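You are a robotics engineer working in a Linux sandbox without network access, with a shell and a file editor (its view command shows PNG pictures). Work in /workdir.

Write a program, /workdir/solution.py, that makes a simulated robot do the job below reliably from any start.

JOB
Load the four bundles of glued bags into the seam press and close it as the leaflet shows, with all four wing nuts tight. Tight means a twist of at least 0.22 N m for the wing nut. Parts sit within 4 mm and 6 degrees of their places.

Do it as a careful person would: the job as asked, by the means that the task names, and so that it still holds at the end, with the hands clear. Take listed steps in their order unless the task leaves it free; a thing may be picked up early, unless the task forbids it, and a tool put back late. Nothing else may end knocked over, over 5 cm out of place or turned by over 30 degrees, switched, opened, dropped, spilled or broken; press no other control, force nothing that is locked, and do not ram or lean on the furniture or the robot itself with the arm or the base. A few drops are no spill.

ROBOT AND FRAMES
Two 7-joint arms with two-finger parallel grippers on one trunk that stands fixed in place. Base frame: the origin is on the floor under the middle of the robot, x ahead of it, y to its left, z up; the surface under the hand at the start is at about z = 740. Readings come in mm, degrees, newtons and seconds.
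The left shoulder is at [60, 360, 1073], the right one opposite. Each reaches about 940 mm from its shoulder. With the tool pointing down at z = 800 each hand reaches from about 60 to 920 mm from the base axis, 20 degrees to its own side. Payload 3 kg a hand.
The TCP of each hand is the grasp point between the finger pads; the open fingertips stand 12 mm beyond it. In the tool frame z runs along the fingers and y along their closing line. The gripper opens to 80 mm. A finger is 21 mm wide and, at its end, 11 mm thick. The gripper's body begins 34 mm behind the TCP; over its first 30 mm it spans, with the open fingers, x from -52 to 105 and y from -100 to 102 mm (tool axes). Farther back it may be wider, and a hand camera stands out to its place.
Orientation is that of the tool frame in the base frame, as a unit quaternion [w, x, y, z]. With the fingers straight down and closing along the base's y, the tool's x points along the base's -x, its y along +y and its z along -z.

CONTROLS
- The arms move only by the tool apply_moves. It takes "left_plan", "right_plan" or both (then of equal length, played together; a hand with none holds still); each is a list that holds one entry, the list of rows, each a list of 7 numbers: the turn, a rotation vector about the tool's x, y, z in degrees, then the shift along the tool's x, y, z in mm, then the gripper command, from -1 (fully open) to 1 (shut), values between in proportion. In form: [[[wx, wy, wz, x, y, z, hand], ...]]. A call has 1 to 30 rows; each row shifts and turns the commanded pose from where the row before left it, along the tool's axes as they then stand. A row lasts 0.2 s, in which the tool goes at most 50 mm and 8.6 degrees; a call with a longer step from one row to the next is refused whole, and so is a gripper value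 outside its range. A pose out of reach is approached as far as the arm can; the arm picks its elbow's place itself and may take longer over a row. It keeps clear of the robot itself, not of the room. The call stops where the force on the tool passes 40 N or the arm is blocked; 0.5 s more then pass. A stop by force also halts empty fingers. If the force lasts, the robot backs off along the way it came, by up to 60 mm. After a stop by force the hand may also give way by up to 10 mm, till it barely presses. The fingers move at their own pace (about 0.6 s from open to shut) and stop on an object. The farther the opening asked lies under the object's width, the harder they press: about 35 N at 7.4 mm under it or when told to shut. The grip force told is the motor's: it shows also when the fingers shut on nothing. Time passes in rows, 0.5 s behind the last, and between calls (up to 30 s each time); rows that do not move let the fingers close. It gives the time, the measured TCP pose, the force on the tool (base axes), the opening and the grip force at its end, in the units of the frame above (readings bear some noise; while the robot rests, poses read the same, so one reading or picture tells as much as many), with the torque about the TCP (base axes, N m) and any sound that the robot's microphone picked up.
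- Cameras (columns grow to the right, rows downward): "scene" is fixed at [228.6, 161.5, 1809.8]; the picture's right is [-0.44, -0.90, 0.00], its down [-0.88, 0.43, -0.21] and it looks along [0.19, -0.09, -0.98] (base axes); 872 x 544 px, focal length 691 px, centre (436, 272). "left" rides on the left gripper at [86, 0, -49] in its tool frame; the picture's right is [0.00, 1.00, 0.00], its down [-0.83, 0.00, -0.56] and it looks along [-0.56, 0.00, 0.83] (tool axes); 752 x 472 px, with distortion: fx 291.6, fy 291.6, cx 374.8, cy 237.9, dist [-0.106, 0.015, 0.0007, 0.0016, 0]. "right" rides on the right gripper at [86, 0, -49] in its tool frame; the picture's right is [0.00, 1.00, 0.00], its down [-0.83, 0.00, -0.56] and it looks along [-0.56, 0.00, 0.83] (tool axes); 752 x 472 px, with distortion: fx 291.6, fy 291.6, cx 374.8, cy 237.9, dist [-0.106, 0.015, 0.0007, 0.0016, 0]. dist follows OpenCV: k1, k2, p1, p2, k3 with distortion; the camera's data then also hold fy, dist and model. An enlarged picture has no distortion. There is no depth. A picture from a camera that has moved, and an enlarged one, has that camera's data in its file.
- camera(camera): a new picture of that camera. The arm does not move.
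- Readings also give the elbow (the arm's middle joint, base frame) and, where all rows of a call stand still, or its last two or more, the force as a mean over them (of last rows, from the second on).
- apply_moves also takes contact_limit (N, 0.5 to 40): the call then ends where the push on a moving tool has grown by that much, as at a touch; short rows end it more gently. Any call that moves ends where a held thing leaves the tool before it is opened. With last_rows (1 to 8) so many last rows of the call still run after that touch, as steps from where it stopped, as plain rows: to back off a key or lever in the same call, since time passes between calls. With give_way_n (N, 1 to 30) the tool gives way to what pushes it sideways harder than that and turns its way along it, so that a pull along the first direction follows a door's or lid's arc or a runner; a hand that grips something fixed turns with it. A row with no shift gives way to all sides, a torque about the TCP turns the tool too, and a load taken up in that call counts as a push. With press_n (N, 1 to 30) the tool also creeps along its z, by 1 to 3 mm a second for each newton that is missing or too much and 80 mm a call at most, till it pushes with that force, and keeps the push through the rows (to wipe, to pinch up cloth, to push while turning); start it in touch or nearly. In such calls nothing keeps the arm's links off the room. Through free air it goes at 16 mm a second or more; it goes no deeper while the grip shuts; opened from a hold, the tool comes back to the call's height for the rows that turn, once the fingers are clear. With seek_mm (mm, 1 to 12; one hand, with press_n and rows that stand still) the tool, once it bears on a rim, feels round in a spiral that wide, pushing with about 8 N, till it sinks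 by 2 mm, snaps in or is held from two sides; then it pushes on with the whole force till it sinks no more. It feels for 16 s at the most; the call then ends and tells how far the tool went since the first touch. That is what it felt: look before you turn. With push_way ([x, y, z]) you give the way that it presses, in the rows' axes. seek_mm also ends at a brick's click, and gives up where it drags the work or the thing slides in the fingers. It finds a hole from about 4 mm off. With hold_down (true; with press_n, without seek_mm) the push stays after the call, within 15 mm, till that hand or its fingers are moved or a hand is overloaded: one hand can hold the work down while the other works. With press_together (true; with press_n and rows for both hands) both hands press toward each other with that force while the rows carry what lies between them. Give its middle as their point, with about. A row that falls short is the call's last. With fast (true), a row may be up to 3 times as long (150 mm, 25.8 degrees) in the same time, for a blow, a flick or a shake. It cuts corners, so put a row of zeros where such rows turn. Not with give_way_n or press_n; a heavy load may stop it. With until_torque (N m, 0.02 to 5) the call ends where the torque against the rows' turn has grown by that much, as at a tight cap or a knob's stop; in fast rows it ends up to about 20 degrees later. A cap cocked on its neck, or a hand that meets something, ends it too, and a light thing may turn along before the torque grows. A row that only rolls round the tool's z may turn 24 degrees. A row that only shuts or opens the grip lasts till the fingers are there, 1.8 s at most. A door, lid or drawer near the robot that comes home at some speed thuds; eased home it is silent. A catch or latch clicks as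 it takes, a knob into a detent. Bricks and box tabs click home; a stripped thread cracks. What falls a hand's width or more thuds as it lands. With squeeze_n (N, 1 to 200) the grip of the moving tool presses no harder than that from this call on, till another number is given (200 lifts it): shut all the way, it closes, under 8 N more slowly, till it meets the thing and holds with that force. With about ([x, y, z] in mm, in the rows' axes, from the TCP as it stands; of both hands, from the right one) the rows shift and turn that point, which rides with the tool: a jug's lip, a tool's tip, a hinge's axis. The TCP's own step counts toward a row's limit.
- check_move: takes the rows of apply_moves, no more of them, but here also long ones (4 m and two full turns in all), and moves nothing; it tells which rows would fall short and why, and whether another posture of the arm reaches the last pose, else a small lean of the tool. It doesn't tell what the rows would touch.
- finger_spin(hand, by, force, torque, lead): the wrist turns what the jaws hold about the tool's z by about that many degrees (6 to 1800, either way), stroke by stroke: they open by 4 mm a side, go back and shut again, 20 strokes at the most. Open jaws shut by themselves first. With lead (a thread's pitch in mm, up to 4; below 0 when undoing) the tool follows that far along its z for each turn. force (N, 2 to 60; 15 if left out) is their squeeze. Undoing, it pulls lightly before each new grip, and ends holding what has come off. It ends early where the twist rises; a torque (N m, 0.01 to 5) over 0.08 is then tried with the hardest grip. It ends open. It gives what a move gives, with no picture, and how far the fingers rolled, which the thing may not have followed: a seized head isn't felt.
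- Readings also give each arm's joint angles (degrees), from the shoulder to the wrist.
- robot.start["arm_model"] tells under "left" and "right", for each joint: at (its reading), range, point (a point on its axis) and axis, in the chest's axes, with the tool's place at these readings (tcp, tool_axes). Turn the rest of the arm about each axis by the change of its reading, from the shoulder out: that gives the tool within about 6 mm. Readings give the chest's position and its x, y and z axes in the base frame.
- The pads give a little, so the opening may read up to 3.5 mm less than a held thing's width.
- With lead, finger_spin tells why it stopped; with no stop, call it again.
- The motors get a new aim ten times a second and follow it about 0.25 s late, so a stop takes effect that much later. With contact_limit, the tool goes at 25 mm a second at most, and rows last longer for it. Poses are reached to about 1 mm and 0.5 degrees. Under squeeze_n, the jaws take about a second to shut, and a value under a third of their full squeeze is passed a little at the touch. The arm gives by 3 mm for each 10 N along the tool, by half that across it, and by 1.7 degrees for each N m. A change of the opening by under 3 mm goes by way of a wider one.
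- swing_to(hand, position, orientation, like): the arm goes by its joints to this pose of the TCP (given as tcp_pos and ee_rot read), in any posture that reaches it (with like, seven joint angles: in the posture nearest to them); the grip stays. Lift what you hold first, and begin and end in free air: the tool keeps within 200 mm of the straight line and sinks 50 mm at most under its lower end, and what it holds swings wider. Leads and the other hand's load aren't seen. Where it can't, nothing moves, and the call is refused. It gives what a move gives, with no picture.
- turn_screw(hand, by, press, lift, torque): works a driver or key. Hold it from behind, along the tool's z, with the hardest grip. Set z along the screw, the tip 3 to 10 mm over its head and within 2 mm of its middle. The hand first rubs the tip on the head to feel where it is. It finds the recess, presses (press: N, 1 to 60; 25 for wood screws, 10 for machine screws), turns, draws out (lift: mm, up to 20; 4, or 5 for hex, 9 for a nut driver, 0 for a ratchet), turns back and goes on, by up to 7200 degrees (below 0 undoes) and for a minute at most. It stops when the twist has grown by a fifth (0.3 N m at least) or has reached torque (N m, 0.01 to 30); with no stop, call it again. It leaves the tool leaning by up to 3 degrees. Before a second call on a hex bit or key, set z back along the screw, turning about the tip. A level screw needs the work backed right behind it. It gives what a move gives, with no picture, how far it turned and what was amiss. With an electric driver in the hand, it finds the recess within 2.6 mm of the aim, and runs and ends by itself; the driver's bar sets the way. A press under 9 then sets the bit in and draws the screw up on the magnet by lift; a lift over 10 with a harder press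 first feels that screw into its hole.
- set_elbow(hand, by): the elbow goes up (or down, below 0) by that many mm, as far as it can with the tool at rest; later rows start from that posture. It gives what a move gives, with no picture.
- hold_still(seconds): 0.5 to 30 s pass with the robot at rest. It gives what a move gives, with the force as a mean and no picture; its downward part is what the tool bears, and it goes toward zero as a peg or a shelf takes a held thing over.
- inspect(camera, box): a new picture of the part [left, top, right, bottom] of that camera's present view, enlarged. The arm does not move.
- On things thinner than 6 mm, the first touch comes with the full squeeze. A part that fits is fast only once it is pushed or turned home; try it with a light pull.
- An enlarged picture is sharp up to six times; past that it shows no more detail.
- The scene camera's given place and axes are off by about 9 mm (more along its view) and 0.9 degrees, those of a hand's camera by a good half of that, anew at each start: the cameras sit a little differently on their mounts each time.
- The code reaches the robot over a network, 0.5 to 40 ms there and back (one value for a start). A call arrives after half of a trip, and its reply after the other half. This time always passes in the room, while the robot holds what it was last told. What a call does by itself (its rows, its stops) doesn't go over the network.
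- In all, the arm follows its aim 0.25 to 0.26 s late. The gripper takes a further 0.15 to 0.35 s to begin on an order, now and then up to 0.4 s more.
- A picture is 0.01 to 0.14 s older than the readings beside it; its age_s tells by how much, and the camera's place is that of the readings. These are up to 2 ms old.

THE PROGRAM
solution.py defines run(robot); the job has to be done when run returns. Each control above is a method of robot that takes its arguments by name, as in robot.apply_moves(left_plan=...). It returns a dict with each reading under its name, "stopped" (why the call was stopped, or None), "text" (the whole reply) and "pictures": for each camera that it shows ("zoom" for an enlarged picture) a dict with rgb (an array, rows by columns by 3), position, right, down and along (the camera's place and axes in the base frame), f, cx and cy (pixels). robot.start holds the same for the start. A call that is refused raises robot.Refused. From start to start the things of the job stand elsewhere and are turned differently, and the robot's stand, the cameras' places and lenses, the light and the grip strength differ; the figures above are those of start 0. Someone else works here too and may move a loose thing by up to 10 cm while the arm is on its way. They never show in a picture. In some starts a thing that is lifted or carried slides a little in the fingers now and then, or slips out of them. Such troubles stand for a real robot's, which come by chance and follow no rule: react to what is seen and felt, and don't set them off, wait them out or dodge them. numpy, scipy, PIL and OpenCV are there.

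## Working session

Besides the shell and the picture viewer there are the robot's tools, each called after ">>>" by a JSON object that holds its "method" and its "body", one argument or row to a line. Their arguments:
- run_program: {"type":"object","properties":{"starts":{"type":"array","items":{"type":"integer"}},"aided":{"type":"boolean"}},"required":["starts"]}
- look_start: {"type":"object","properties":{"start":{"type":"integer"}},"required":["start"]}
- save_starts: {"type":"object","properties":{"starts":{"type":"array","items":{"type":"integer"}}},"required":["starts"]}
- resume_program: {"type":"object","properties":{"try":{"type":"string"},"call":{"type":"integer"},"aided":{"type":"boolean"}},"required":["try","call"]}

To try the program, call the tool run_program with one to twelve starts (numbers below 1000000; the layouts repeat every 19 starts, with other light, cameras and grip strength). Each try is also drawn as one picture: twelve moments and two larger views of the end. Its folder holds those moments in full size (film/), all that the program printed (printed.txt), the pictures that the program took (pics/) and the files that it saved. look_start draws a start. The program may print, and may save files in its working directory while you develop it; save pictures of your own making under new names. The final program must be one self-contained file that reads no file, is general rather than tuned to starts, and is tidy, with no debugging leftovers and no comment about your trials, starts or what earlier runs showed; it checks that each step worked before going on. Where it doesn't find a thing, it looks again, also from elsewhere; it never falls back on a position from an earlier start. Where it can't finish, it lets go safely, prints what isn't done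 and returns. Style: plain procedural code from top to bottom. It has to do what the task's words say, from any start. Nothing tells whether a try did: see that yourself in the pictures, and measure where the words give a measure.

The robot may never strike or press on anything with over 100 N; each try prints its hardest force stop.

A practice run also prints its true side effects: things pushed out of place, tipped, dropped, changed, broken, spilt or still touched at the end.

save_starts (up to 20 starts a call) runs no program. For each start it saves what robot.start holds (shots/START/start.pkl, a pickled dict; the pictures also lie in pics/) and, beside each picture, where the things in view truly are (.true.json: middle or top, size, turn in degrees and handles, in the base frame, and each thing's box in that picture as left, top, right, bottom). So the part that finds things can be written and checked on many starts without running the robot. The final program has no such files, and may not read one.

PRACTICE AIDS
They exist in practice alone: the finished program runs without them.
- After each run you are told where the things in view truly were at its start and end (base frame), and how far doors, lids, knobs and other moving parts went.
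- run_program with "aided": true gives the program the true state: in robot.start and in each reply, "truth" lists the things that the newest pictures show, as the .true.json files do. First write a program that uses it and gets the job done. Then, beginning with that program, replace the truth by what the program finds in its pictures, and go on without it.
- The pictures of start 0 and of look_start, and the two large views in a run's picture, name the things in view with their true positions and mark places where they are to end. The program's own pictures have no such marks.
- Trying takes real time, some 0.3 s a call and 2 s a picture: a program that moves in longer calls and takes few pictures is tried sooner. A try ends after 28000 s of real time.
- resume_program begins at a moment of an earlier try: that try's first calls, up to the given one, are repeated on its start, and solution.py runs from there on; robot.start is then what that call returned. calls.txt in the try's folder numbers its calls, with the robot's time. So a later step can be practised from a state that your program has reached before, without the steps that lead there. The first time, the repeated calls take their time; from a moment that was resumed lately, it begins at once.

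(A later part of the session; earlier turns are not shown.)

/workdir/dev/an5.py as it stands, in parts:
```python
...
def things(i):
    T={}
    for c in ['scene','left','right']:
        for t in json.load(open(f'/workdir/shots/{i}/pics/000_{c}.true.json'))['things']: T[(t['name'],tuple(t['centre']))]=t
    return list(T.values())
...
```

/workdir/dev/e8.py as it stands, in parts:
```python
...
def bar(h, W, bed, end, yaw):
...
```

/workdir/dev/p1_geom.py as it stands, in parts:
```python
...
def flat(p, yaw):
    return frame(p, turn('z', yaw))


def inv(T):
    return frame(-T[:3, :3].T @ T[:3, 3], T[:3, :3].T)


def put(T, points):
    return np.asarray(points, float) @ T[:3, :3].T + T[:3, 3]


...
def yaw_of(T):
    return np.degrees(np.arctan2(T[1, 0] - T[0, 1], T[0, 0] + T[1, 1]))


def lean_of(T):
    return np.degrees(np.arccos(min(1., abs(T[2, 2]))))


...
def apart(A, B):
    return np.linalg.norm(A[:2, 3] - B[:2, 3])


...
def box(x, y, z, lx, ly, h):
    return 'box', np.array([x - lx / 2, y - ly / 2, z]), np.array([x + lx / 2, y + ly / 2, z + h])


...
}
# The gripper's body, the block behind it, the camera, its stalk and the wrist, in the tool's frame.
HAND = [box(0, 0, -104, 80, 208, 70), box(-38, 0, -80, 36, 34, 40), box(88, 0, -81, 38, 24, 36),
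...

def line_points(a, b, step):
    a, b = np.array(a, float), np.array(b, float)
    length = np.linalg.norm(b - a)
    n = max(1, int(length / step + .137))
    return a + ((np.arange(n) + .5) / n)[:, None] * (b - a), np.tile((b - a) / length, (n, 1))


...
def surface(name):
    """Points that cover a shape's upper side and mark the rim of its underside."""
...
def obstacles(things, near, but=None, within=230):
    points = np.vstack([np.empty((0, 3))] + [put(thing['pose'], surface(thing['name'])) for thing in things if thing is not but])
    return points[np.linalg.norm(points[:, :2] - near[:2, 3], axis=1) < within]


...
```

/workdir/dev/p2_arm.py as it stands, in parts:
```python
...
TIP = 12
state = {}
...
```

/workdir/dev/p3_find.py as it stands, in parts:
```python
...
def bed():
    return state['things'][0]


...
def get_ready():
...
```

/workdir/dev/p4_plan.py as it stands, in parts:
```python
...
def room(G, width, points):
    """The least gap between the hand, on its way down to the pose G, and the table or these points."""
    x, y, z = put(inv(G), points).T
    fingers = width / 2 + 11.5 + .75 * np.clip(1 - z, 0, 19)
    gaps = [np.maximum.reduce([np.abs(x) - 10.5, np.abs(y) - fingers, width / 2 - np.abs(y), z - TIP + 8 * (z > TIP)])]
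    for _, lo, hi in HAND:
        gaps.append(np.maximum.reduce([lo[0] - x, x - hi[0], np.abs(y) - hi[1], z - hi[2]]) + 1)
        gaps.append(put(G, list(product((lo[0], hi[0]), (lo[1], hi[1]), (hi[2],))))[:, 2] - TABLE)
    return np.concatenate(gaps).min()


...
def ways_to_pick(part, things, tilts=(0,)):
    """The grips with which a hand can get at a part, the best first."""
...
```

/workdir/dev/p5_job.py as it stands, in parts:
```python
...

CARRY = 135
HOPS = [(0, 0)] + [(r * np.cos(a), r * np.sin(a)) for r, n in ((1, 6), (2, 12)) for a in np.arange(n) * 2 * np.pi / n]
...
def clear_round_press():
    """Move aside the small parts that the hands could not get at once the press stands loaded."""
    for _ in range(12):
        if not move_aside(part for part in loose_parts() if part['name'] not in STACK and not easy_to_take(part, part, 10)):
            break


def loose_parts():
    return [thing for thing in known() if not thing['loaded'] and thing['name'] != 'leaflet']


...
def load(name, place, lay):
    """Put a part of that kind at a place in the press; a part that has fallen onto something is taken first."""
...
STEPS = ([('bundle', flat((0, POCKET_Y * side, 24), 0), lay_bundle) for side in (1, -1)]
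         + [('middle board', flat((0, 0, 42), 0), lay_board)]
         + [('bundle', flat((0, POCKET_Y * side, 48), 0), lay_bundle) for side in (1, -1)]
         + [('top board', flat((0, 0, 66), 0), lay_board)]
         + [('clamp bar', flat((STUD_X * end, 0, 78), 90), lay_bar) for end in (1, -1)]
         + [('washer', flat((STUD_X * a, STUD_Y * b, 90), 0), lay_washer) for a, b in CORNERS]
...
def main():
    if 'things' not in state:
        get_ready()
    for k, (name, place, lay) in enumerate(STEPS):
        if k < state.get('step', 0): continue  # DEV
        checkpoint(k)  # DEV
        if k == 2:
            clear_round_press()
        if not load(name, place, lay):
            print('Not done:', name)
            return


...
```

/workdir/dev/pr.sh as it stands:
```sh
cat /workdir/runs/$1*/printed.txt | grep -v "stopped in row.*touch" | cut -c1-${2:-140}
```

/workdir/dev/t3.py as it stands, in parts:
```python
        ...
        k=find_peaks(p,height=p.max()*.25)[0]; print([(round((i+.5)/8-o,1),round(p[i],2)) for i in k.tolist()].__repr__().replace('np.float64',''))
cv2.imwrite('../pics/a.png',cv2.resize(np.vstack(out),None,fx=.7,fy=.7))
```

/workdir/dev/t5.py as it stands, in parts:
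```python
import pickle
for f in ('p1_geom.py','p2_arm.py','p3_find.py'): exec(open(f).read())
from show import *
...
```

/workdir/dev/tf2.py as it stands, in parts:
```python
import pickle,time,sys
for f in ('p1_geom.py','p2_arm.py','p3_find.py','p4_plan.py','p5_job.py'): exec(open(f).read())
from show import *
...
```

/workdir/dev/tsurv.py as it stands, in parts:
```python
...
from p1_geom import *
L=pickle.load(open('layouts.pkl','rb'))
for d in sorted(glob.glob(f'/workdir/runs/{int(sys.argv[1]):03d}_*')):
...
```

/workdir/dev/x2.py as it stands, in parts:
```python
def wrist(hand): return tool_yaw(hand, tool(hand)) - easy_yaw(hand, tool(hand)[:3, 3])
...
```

```bash
cd /workdir/dev; export OMP_NUM_THREADS=1
python - <<'EOF'
s=open('p1_geom.py').read()
a=s.index("# The gripper's body");b=s.index('def line_points')
s=s[:a]+'''# In the tool's frame: the gripper's rail, its body, the block behind that, the camera, its stalk and the wrist.
HAND = [box(0, 0, -34, 48, 170, 12), box(-5, 0, -104, 68, 208, 74), box(-42, 0, -80, 20, 150, 39),
        box(88, 0, -81, 38, 24, 36), box(55, 0, -95, 50, 10, 27), box(0, 0, -260, 170, 170, 156)]


'''+s[b:]
open('p1_geom.py','w').write(s)
s=open('p4_plan.py').read()
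s=s.replace('''    fingers = width / 2 + 11.5 + .75 * np.clip(1 - z, 0, 19)
    gaps = [np.maximum.reduce([np.abs(x) - 10.5, np.abs(y) - fingers, width / 2 - np.abs(y), z - TIP + 8 * (z > TIP)])]
''','''    outside = np.abs(y) - width / 2
    gaps = [np.maximum.reduce([np.abs(x) - 10.5, outside - 12.5, -outside, z - TIP + 8 * (z > TIP)]),
            np.maximum.reduce([np.abs(x) - 15, outside - 24, -outside, z + 3])]
''')
open('p4_plan.py','w').write(s)
EOF
cat > tplan.py <<'EOF'
import pickle,time,sys
for f in ('p1_geom.py','p2_arm.py','p3_find.py','p4_plan.py','p5_job.py'): exec(open(f).read())
L=pickle.load(open('layouts.pkl','rb'))
def shift(way):
    p=way['part']; out.append(f"[shift {p['name']} {p['pose'][:2,3].round().tolist()} -> {way['spot'][:2,3].tolist()} {way['hand'][0]} c{way['cost']:.1f} g{way['opening']-way['width']:.1f} t{lean_of(way['rel']):.0f}]")
    p['pose']=way['spot']
def put_in(way,place,lay):
    if way['cost']>5: out.append(f"{way['part']['name']}:{way['hand'][0]}{way['cost']:.0f}")
    way['part'].update(pose=bed()['pose']@place@way['spin'],loaded=True); return True
def survey(): raise KeyError
for i in map(int,sys.argv[1:]) if sys.argv[1:] else range(19):
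    t0=time.time(); things=[]; out=[]
    for n,T in L[i]:
        if not any(t['name']==n and apart(t['pose'],T)<5 for t in things): things.append(dict(name=n,pose=T,loaded=n=='bed',lost=False))
    things.sort(key=lambda t:t['name']!='bed')
    state.update(things=things,blocked=[],table=cv2.convexHull(obstacles(things,np.eye(4),None,np.inf)[:,:2].astype(np.float32)))
    for k,(name,place,lay) in enumerate(STEPS):
        if k==CLEAR_AT: clear_round_press()
        if not any(p['name']==name for p in loose_parts()): continue
        try: load(name,place,lay)
        except KeyError: out.append('NONE '+name)
    print(i,round(time.time()-t0,1),' '.join(out),flush=True)
EOF
sed -i 's/        if k == 2:/        if k == CLEAR_AT:/; s/^CARRY = 135/CARRY = 135\nCLEAR_AT = 2/' p5_job.py
python tplan.py
```

```text
0 3.4 [shift wing nut [269.0, 88.0] -> [340.0, -120.0] r c0.1 g10.0 t0] NONE clamp bar
1 2.4 [shift clamp bar [521.0, 96.0] -> [320.0, -100.0] l c9.4 g6.3 t24]
2 4.2 [shift washer [216.0, 158.0] -> [520.0, 160.0] r c3.6 g7.0 t12] [shift washer [377.0, -116.0] -> [420.0, -120.0] r c0.0 g10.0 t0] NONE clamp bar
3 2.9 [shift clamp bar [500.0, 36.0] -> [580.0, -280.0] r c4.2 g9.6 t12] [shift washer [266.0, -42.0] -> [320.0, -220.0] l c1.5 g10.0 t12] [shift wing nut [515.0, 152.0] -> [500.0, 140.0] l c2.9 g10.0 t12] clamp bar:l5
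4 2.6 [shift washer [267.0, -28.0] -> [320.0, -200.0] l c1.6 g10.0 t12] [shift wing nut [503.0, -77.0] -> [540.0, -140.0] l c2.2 g8.1 t12]
5 2.6 [shift washer [217.0, 17.0] -> [280.0, -200.0] l c3.3 g8.4 t24] clamp bar:l7
6 3.1 [shift clamp bar [563.0, -58.0] -> [440.0, -240.0] r c4.4 g8.5 t0] NONE clamp bar
7 3.6 [shift washer [263.0, -91.0] -> [320.0, -260.0] l c3.0 g10.0 t24] NONE clamp bar
8 4.8 [shift clamp bar [278.0, -67.0] -> [440.0, -220.0] l c7.5 g6.4 t24] [shift washer [276.0, 98.0] -> [540.0, 120.0] l c2.1 g7.0 t0] NONE clamp bar
9 1.8 [shift clamp bar [515.0, -57.0] -> [400.0, -220.0] l c4.2 g9.5 t12]
10 4.2 [shift clamp bar [569.0, -36.0] -> [640.0, -80.0] l c2.4 g8.0 t0] [shift washer [271.0, 118.0] -> [520.0, 140.0] r c0.4 g8.8 t0] NONE clamp bar
11 2.1 NONE clamp bar washer:l7
12 4.2 [shift clamp bar [622.0, 134.0] -> [640.0, 140.0] l c0.4 g8.4 t0] [shift washer [335.0, 95.0] -> [380.0, -140.0] r c1.8 g10.0 t12] NONE clamp bar
13 1.9 [shift clamp bar [477.0, 15.0] -> [620.0, -60.0] r c6.3 g5.7 t24]
14 3.5 [shift clamp bar [514.0, 17.0] -> [640.0, -100.0] l c15.4 g3.9 t36] [shift washer [270.0, 107.0] -> [520.0, 100.0] r c0.2 g10.0 t0] [shift washer [453.0, -129.0] -> [460.0, -140.0] r c0.0 g10.0 t0]
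15 1.4 washer:r6 washer:r6
16 3.5 [shift washer [429.0, -152.0] -> [440.0, -160.0] r c0.0 g10.0 t0] NONE clamp bar washer:r7
17 3.3 [shift clamp bar [464.0, -42.0] -> [480.0, -100.0] r c3.8 g8.5 t0] NONE clamp bar
18 3.2 [shift clamp bar [517.0, -6.0] -> [420.0, -260.0] r c4.8 g6.0 t0] [shift wing nut [371.0, 138.0] -> [520.0, 80.0] r c0.0 g9.9 t0]
```

```bash
cd /workdir/dev; export OMP_NUM_THREADS=1
sed -e "s/except KeyError: out.append('NONE '+name)/except KeyError:\n            for p in loose_parts():\n                if p['name']==name: print(p['pose'][:3,3],yaw_of(p['pose']),bed()['pose'][:3,3],[(w['hand'],round(w['cost'],1),w['rel'][:3,3].round().tolist()) for w in ways_to_pick(p,things)][:8], way_to_load(p,bed()['pose']@place,things) is None)/" tplan.py > t6.py; python t6.py 0 11 16
```

```text
[513.  90. 740.] 89.99999999999999 [400.  74. 740.] [] True
0 4.0 [shift wing nut [269.0, 88.0] -> [340.0, -120.0] r c0.1 g10.0 t0]
[551. 127. 740.] 84.0 [421. 129. 740.] [] True
11 2.6 washer:l7
[493.  75. 740.] -91.0 [375.  17. 740.] [] True
16 4.3 [shift washer [429.0, -152.0] -> [440.0, -160.0] r c0.0 g10.0 t0] washer:r7
```

```bash
cd /workdir/dev; export OMP_NUM_THREADS=1
sed -i 's/        if k == CLEAR_AT:/        if k < 3:/; /^CLEAR_AT = 2/d' p5_job.py; sed -i 's/k==CLEAR_AT/k<3/' tplan.py; python tplan.py | sed 's/\.0//g'
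```

```text
0 6.2 [shift wing nut [269, 88] -> [480, 260] l c1.8 g10 t0] NONE clamp bar
1 3.9 [shift clamp bar [521, 96] -> [340, -40] r c4.5 g4.9 t0]
2 6.5 [shift clamp bar [452, 39] -> [500, -100] r c2 g6.6 t0] [shift washer [216, 158] -> [480, 20] r c2.5 g6.1 t0] [shift washer [377, -116] -> [480, -40] r c0.8 g7.7 t0]
3 6.7 [shift washer [266, -42] -> [380, -220] r c0.2 g10 t0] [shift wing nut [515, 152] -> [520, 160] l c4.2 g8 t0] [shift clamp bar [500, 36] -> [580, -280] r c4.2 g9.6 t12] clamp bar:l5
4 3.8 [shift washer [267, -28] -> [320, -200] l c1.6 g10 t12] [shift wing nut [503, -77] -> [540, -140] l c1.1 g7.5 t0]
5 3.5 [shift washer [217, 17] -> [320, -180] l c0.9 g10 t0] clamp bar:l7
6 6.2 [shift clamp bar [563, -58] -> [420, -220] r c3.8 g8.5 t0] NONE clamp bar
7 3.7 [shift clamp bar [514, -67] -> [640, 60] l c0 g10 t0] [shift washer [263, -91] -> [320, 120] l c0.1 g10 t0]
8 6.5 [shift clamp bar [278, -67] -> [620, -180] r c7.2 g4 t12] [shift washer [276, 98] -> [540, 120] r c0.3 g8.6 t0] NONE clamp bar
9 2.5 [shift clamp bar [515, -57] -> [660, -120] r c0 g10 t0]
10 5.4 [shift clamp bar [523, 0] -> [680, -40] l c2.4 g8 t0] [shift clamp bar [569, -36] -> [680, -120] r c0.3 g10 t0] [shift washer [271, 118] -> [520, 140] r c0.4 g10 t0]
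11 2.6 [shift clamp bar [551, 127] -> [660, -80] r c0 g10 t0] washer:l7
12 4.9 [shift clamp bar [622, 134] -> [640, 140] l c0.3 g10 t0] [shift clamp bar [567, 94] -> [580, 160] l c4.5 g9.4 t0] [shift washer [335, 95] -> [600, 40] r c0.3 g9.7 t0] clamp bar:r6
13 2.1 [shift clamp bar [477, 15] -> [620, -60] r c6.3 g5.7 t24]
14 4.1 [shift clamp bar [514, 17] -> [640, -120] l c1.4 g9.9 t12] [shift washer [270, 107] -> [520, 100] r c0.2 g10 t0] [shift washer [453, -129] -> [460, -140] r c0 g10 t0]
15 1.9 washer:r6 washer:r6
16 5.8 [shift washer [429, -152] -> [440, -160] r c0 g10 t0] NONE clamp bar washer:r7
17 5.4 [shift clamp bar [464, -42] -> [520, -100] r c2.4 g8 t0] NONE clamp bar
18 5.6 [shift wing nut [371, 138] -> [420, -200] r c0 g9.9 t0] [shift clamp bar [517, -6] -> [340, -280] l c0 g10 t0]
```

```bash
cd /workdir/dev; export OMP_NUM_THREADS=1
python - <<'EOF'
s=open('p5_job.py').read()
s=s.replace('''def loose_parts():''','''def choose_first_pocket():
    """Turn the bed's frame so that the first bundle goes in on the side away from the nearest clamp bar."""
    sides = [(inv(bed()['pose']) @ part['pose'])[1, 3] for part in loose_parts() if part['name'] == 'clamp bar']
    if min(sides, key=abs, default=0) > 0:
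        bed()['pose'] = bed()['pose'] @ flat((0, 0, 0), 180)


def loose_parts():''')
s=s.replace('''        get_ready()
''','''        get_ready()
        choose_first_pocket()
''')
open('p5_job.py','w').write(s)
EOF
sed -i 's/^    for k,(name,place,lay) in enumerate(STEPS):/    choose_first_pocket()\n&/' tplan.py; python tplan.py | sed 's/\.0//g'
```

```text
0 5.1 [shift wing nut [269, 88] -> [480, 260] l c1.8 g10 t0] NONE clamp bar
1 2.4 [shift clamp bar [521, 96] -> [340, -40] r c4.5 g4.9 t0]
2 5.8 [shift clamp bar [452, 39] -> [500, -100] r c2 g6.6 t0] [shift washer [216, 158] -> [480, 20] r c2.5 g6.1 t0] [shift washer [377, -116] -> [480, -40] r c0.8 g7.7 t0]
3 6 [shift washer [266, -42] -> [380, -220] r c0.2 g10 t0] [shift wing nut [515, 152] -> [520, 160] l c4.2 g8 t0] [shift clamp bar [500, 36] -> [580, -280] r c4.2 g9.6 t12] clamp bar:l5
4 3.5 [shift washer [267, -28] -> [320, -200] l c1.6 g10 t12] [shift wing nut [503, -77] -> [540, -140] l c1.1 g7.5 t0]
5 3.3 [shift washer [217, 17] -> [320, -180] l c0.9 g10 t0] clamp bar:l7
6 5.3 [shift clamp bar [514, -31] -> [420, -220] r c3 g5.5 t0] [shift clamp bar [563, -58] -> [580, -80] r c0 g10 t0]
7 3.6 [shift clamp bar [514, -67] -> [640, 60] l c0 g10 t0] [shift washer [263, -91] -> [320, 120] l c0.1 g10 t0]
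8 6.1 [shift clamp bar [278, -67] -> [620, -180] r c7.2 g4 t12] [shift washer [276, 98] -> [540, 120] r c0.3 g8.6 t0] NONE clamp bar
9 2.5 [shift clamp bar [515, -57] -> [660, -120] r c0 g10 t0]
10 4.5 [shift clamp bar [523, 0] -> [680, -40] l c2.4 g8 t0] [shift clamp bar [569, -36] -> [680, -120] r c0.3 g10 t0] [shift washer [271, 118] -> [520, 140] r c0.4 g10 t0]
11 2.5 [shift clamp bar [551, 127] -> [660, -80] r c0 g10 t0] washer:l7
12 5.6 [shift clamp bar [622, 134] -> [640, 140] l c0.3 g10 t0] [shift clamp bar [567, 94] -> [580, 160] l c4.5 g9.4 t0] [shift washer [335, 95] -> [600, 40] r c0.3 g9.7 t0] clamp bar:r6
13 2.4 [shift clamp bar [477, 15] -> [620, -60] r c6.3 g5.7 t24]
14 3.7 [shift clamp bar [514, 17] -> [640, -120] l c1.4 g9.9 t12] [shift washer [270, 107] -> [520, 100] r c0.2 g10 t0] [shift washer [453, -129] -> [460, -140] r c0 g10 t0]
15 1.6 washer:r6 washer:r6
16 4.7 [shift washer [429, -152] -> [440, -160] r c0 g10 t0] NONE clamp bar washer:r7
17 4.1 [shift clamp bar [464, -42] -> [520, -100] r c2.4 g8 t0] NONE clamp bar
18 5.1 [shift wing nut [371, 138] -> [420, -200] r c0 g9.9 t0] [shift clamp bar [517, -6] -> [340, -280] l c0 g10 t0]
```

```bash
cd /workdir/dev; export OMP_NUM_THREADS=1
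cat > t7.py <<'EOF'
import pickle
for f in ('p1_geom.py','p2_arm.py','p3_find.py','p4_plan.py','p5_job.py'): exec(open(f).read())
L=pickle.load(open('layouts.pkl','rb')); ims=[]
for i in (0,8,16,17):
    things=[]
    for n,T in L[i]:
        if not any(t['name']==n and apart(t['pose'],T)<5 for t in things): things.append(dict(name=n,pose=T,loaded=n=='bed',lost=False))
    things.sort(key=lambda t:t['name']!='bed'); state.update(things=things,blocked=[])
    im=np.full((680,1000,3),255,np.uint8); px=lambda p:np.c_[560-p[:,1],840-p[:,0]].astype(np.int32)
    for t in things: cv2.polylines(im,[cv2.convexHull(px(put(t['pose'],surface(t['name']))))],True,(0,0,255) if t['name']=='clamp bar' else (0,0,0),1)
    ims.append(im)
    for t in things:
        if t['name']=='clamp bar':
            print(i,t['pose'][:2,3],(inv(bed()['pose'])@t['pose'])[:2,3].round(),round(yaw_of(inv(bed()['pose'])@t['pose'])),[(w['hand'],round(w['cost'],1),w['rel'][:3,3].round().tolist(),round(lean_of(w['rel']))) for w in ways_to_pick(t,things,(0,12,-12,24,-24,36))][:3])
cv2.imwrite('../pics/a.png',cv2.resize(np.vstack([np.hstack(ims[:2]),np.hstack(ims[2:])]),None,fx=.7,fy=.7,interpolation=cv2.INTER_AREA))
EOF
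python t7.py
```

```text
0 [513.  90.] [-14. 113.] 179 []
0 [586. -10.] [ 87. 185.] -160 [('left', np.float64(0.0), [-24.0, 0.0, 14.0], 0), ('right', np.float64(0.0), [24.0, 0.0, 14.0], 0), ('left', np.float64(0.3), [24.0, -0.0, 14.0], 0)]
8 [513. -10.] [  5. 116.] 178 []
8 [278. -67.] [  54. -121.] 176 [('right', np.float64(7.2), [-24.0, 0.0, 16.0], 12), ('left', np.float64(7.5), [-60.0, 0.0, 18.0], 24), ('left', np.float64(7.7), [-60.0, 0.0, 16.0], 12)]
16 [493.  75.] [-62. 116.] 1 []
16 [564.  39.] [-29. 188.] 179 [('right', np.float64(0.0), [24.0, 0.0, 14.0], 0), ('left', np.float64(0.0), [-24.0, 0.0, 14.0], 0), ('right', np.float64(0.3), [-24.0, 0.0, 14.0], 0)]
17 [464. -42.] [ 40. 165.] -179 [('right', np.float64(2.4), [24.0, 0.0, 17.0], 0), ('left', np.float64(2.7), [24.0, -0.0, 17.0], 0), ('right', np.float64(3.0), [33.0, 0.0, 17.0], 0)]
17 [411. -25.] [ 23. 112.] -179 []
```

View /workdir/pics/a.png

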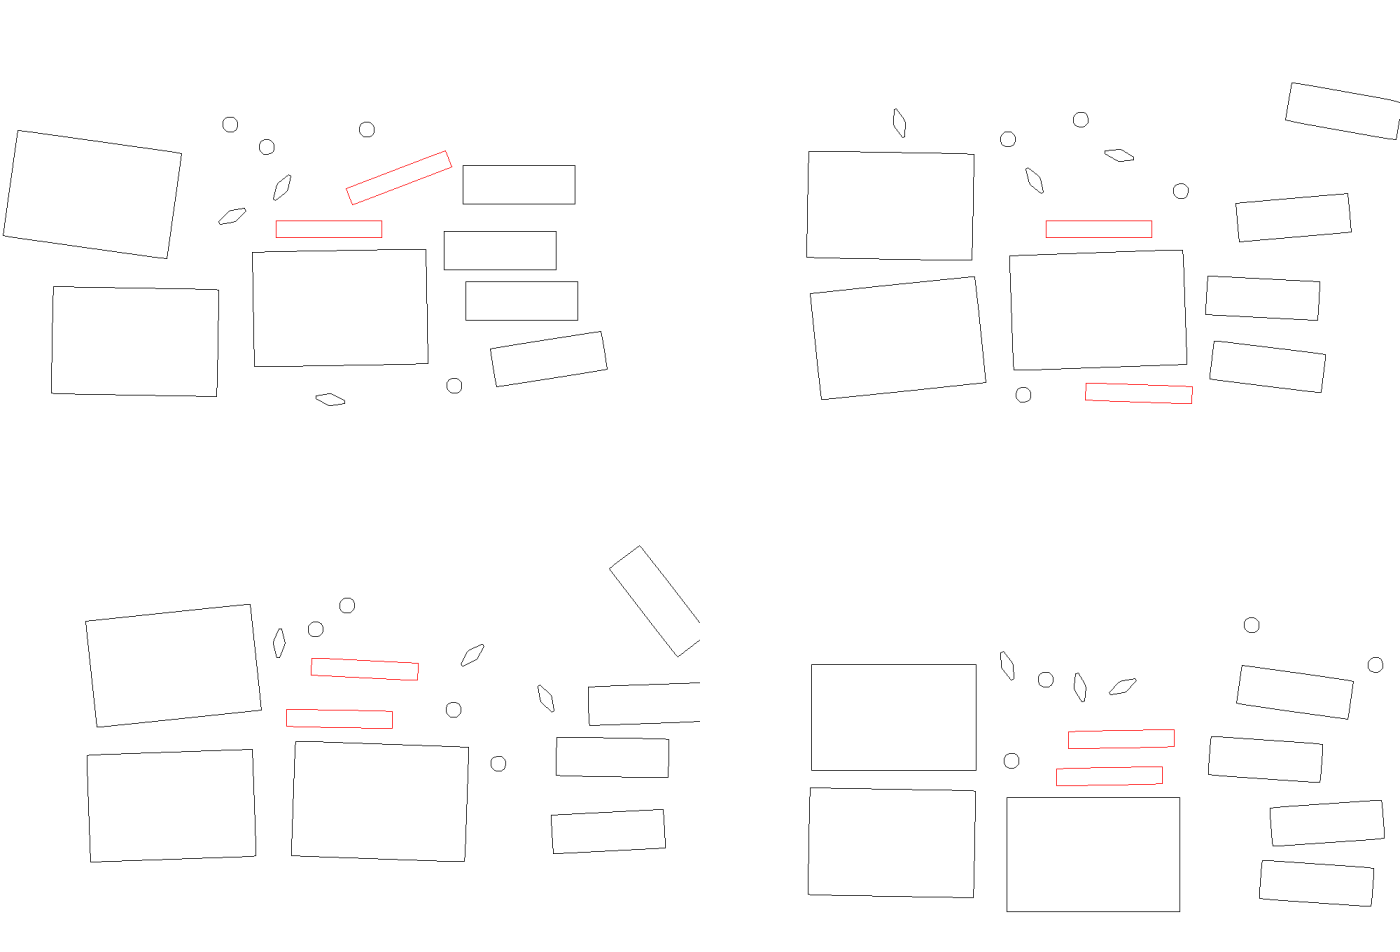

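```bash
cd /workdir/dev; for r in 017 018 019 020; do ./pr.sh $r | grep -A14 "FETCH clamp bar.*\[51[0-9]" | head -16; echo; done | head -50
```

```text
[100 159s] FETCH clamp bar right [513.  90. 740.] rel [24.   0.  14.5] 90.0 0.0 open 27.11 cost 5.51
[107 170s]     fit right clamp bar [-0.68 -0.32 -0.19  0.    0.   -0.09] 0.97
[109 174s]     fit right clamp bar [ 0.39  1.17  0.63 -0.   -0.01 -0.25] 0.9
[110 177s]   touched [ 0.21 -0.92  4.16]
clamp bar touched something on the way down
[110 177s] SETBACK clamp bar touched something on the way down
[118 188s] search clamp bar [array([513.,  90., 740.])]
[118 188s] FETCH clamp bar right [513.  90. 740.] rel [24.   0.  14.5] 90.0 0.0 open 27.11 cost 5.51
[124 198s]     fit right clamp bar [-0.5  -0.61 -0.09  0.   -0.01  0.03] 0.94
[126 203s]     fit right clamp bar [ 1.02  1.07 -0.06 -0.    0.01 -0.23] 0.88
[127 206s]   touched [ 1.38 -1.11  5.95]
clamp bar touched something on the way down
[127 206s] SETBACK clamp bar touched something on the way down
[135 217s] search clamp bar [array([513.,  90., 740.])]
[135 217s] FETCH clamp bar right [513.  90. 740.] rel [24.   0.  14.5] 90.0 0.0 open 27.11 cost 5.51
[141 227s]     fit right clamp bar [ 0.24  1.57 -0.05 -0.   -0.02 -0.06] 0.95



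[84 128s] FETCH clamp bar right [513.  90. 740.] rel [24.   0.  19.5] 90.0 0.0 open 29.85 cost 6.09
[91 139s]     fit right clamp bar [-1.17  0.71 -0.25 -0.   -0.   -0.17] 0.93
[93 144s]     fit right clamp bar [ 0.91 -0.5   0.36  0.    0.   -0.16] 0.92
[95 148s]   opening 23.0 [-0.5  -0.9   3.2   0.07  0.12  0.  ]
[97 151s]     in hand [ 0.1   0.07 -0.74 -0.04 -0.37 -0.5 ] 0.91
[103 163s] FETCH wing nut right [269.  88. 740.] rel [ 0.  0. 14.] 100.0 0.0 open 23.13 cost 3.3
[108 170s]     fit right wing nut [ 1.08  0.48 -0.6   0.08  0.04 -0.38] 0.85
[110 176s]     fit right wing nut [-0.78 -0.39  1.08 -0.02 -0.    0.2 ] 0.86
[112 180s]   opening 14.7 [-0.2  -0.9  -0.1   0.01  0.05  0.02]
[114 183s]     in hand [-0.16 -0.15  1.11 -0.89  1.   -0.2 ] 0.76
[120 194s] FETCH middle board right [352. 367. 740.] rel [15.  -0.  19.5] 89.0 0.0 open 26 cost 2.59
[125 202s]     fit right middle board [-0.56  0.42 -0.32 -0.01 -0.03 -0.08] 0.99
[127 208s]     fit right middle board [ 0.49 -1.97  0.08 -0.03  0.05 -0.21] 0.93
[129 212s]   opening 15.4 [0.1  1.5  1.   0.02 0.02 0.02]
[132 218s]     in hand [ 0.11  0.15 -0.9  -0.19 -0.02  0.06] 0.91
```

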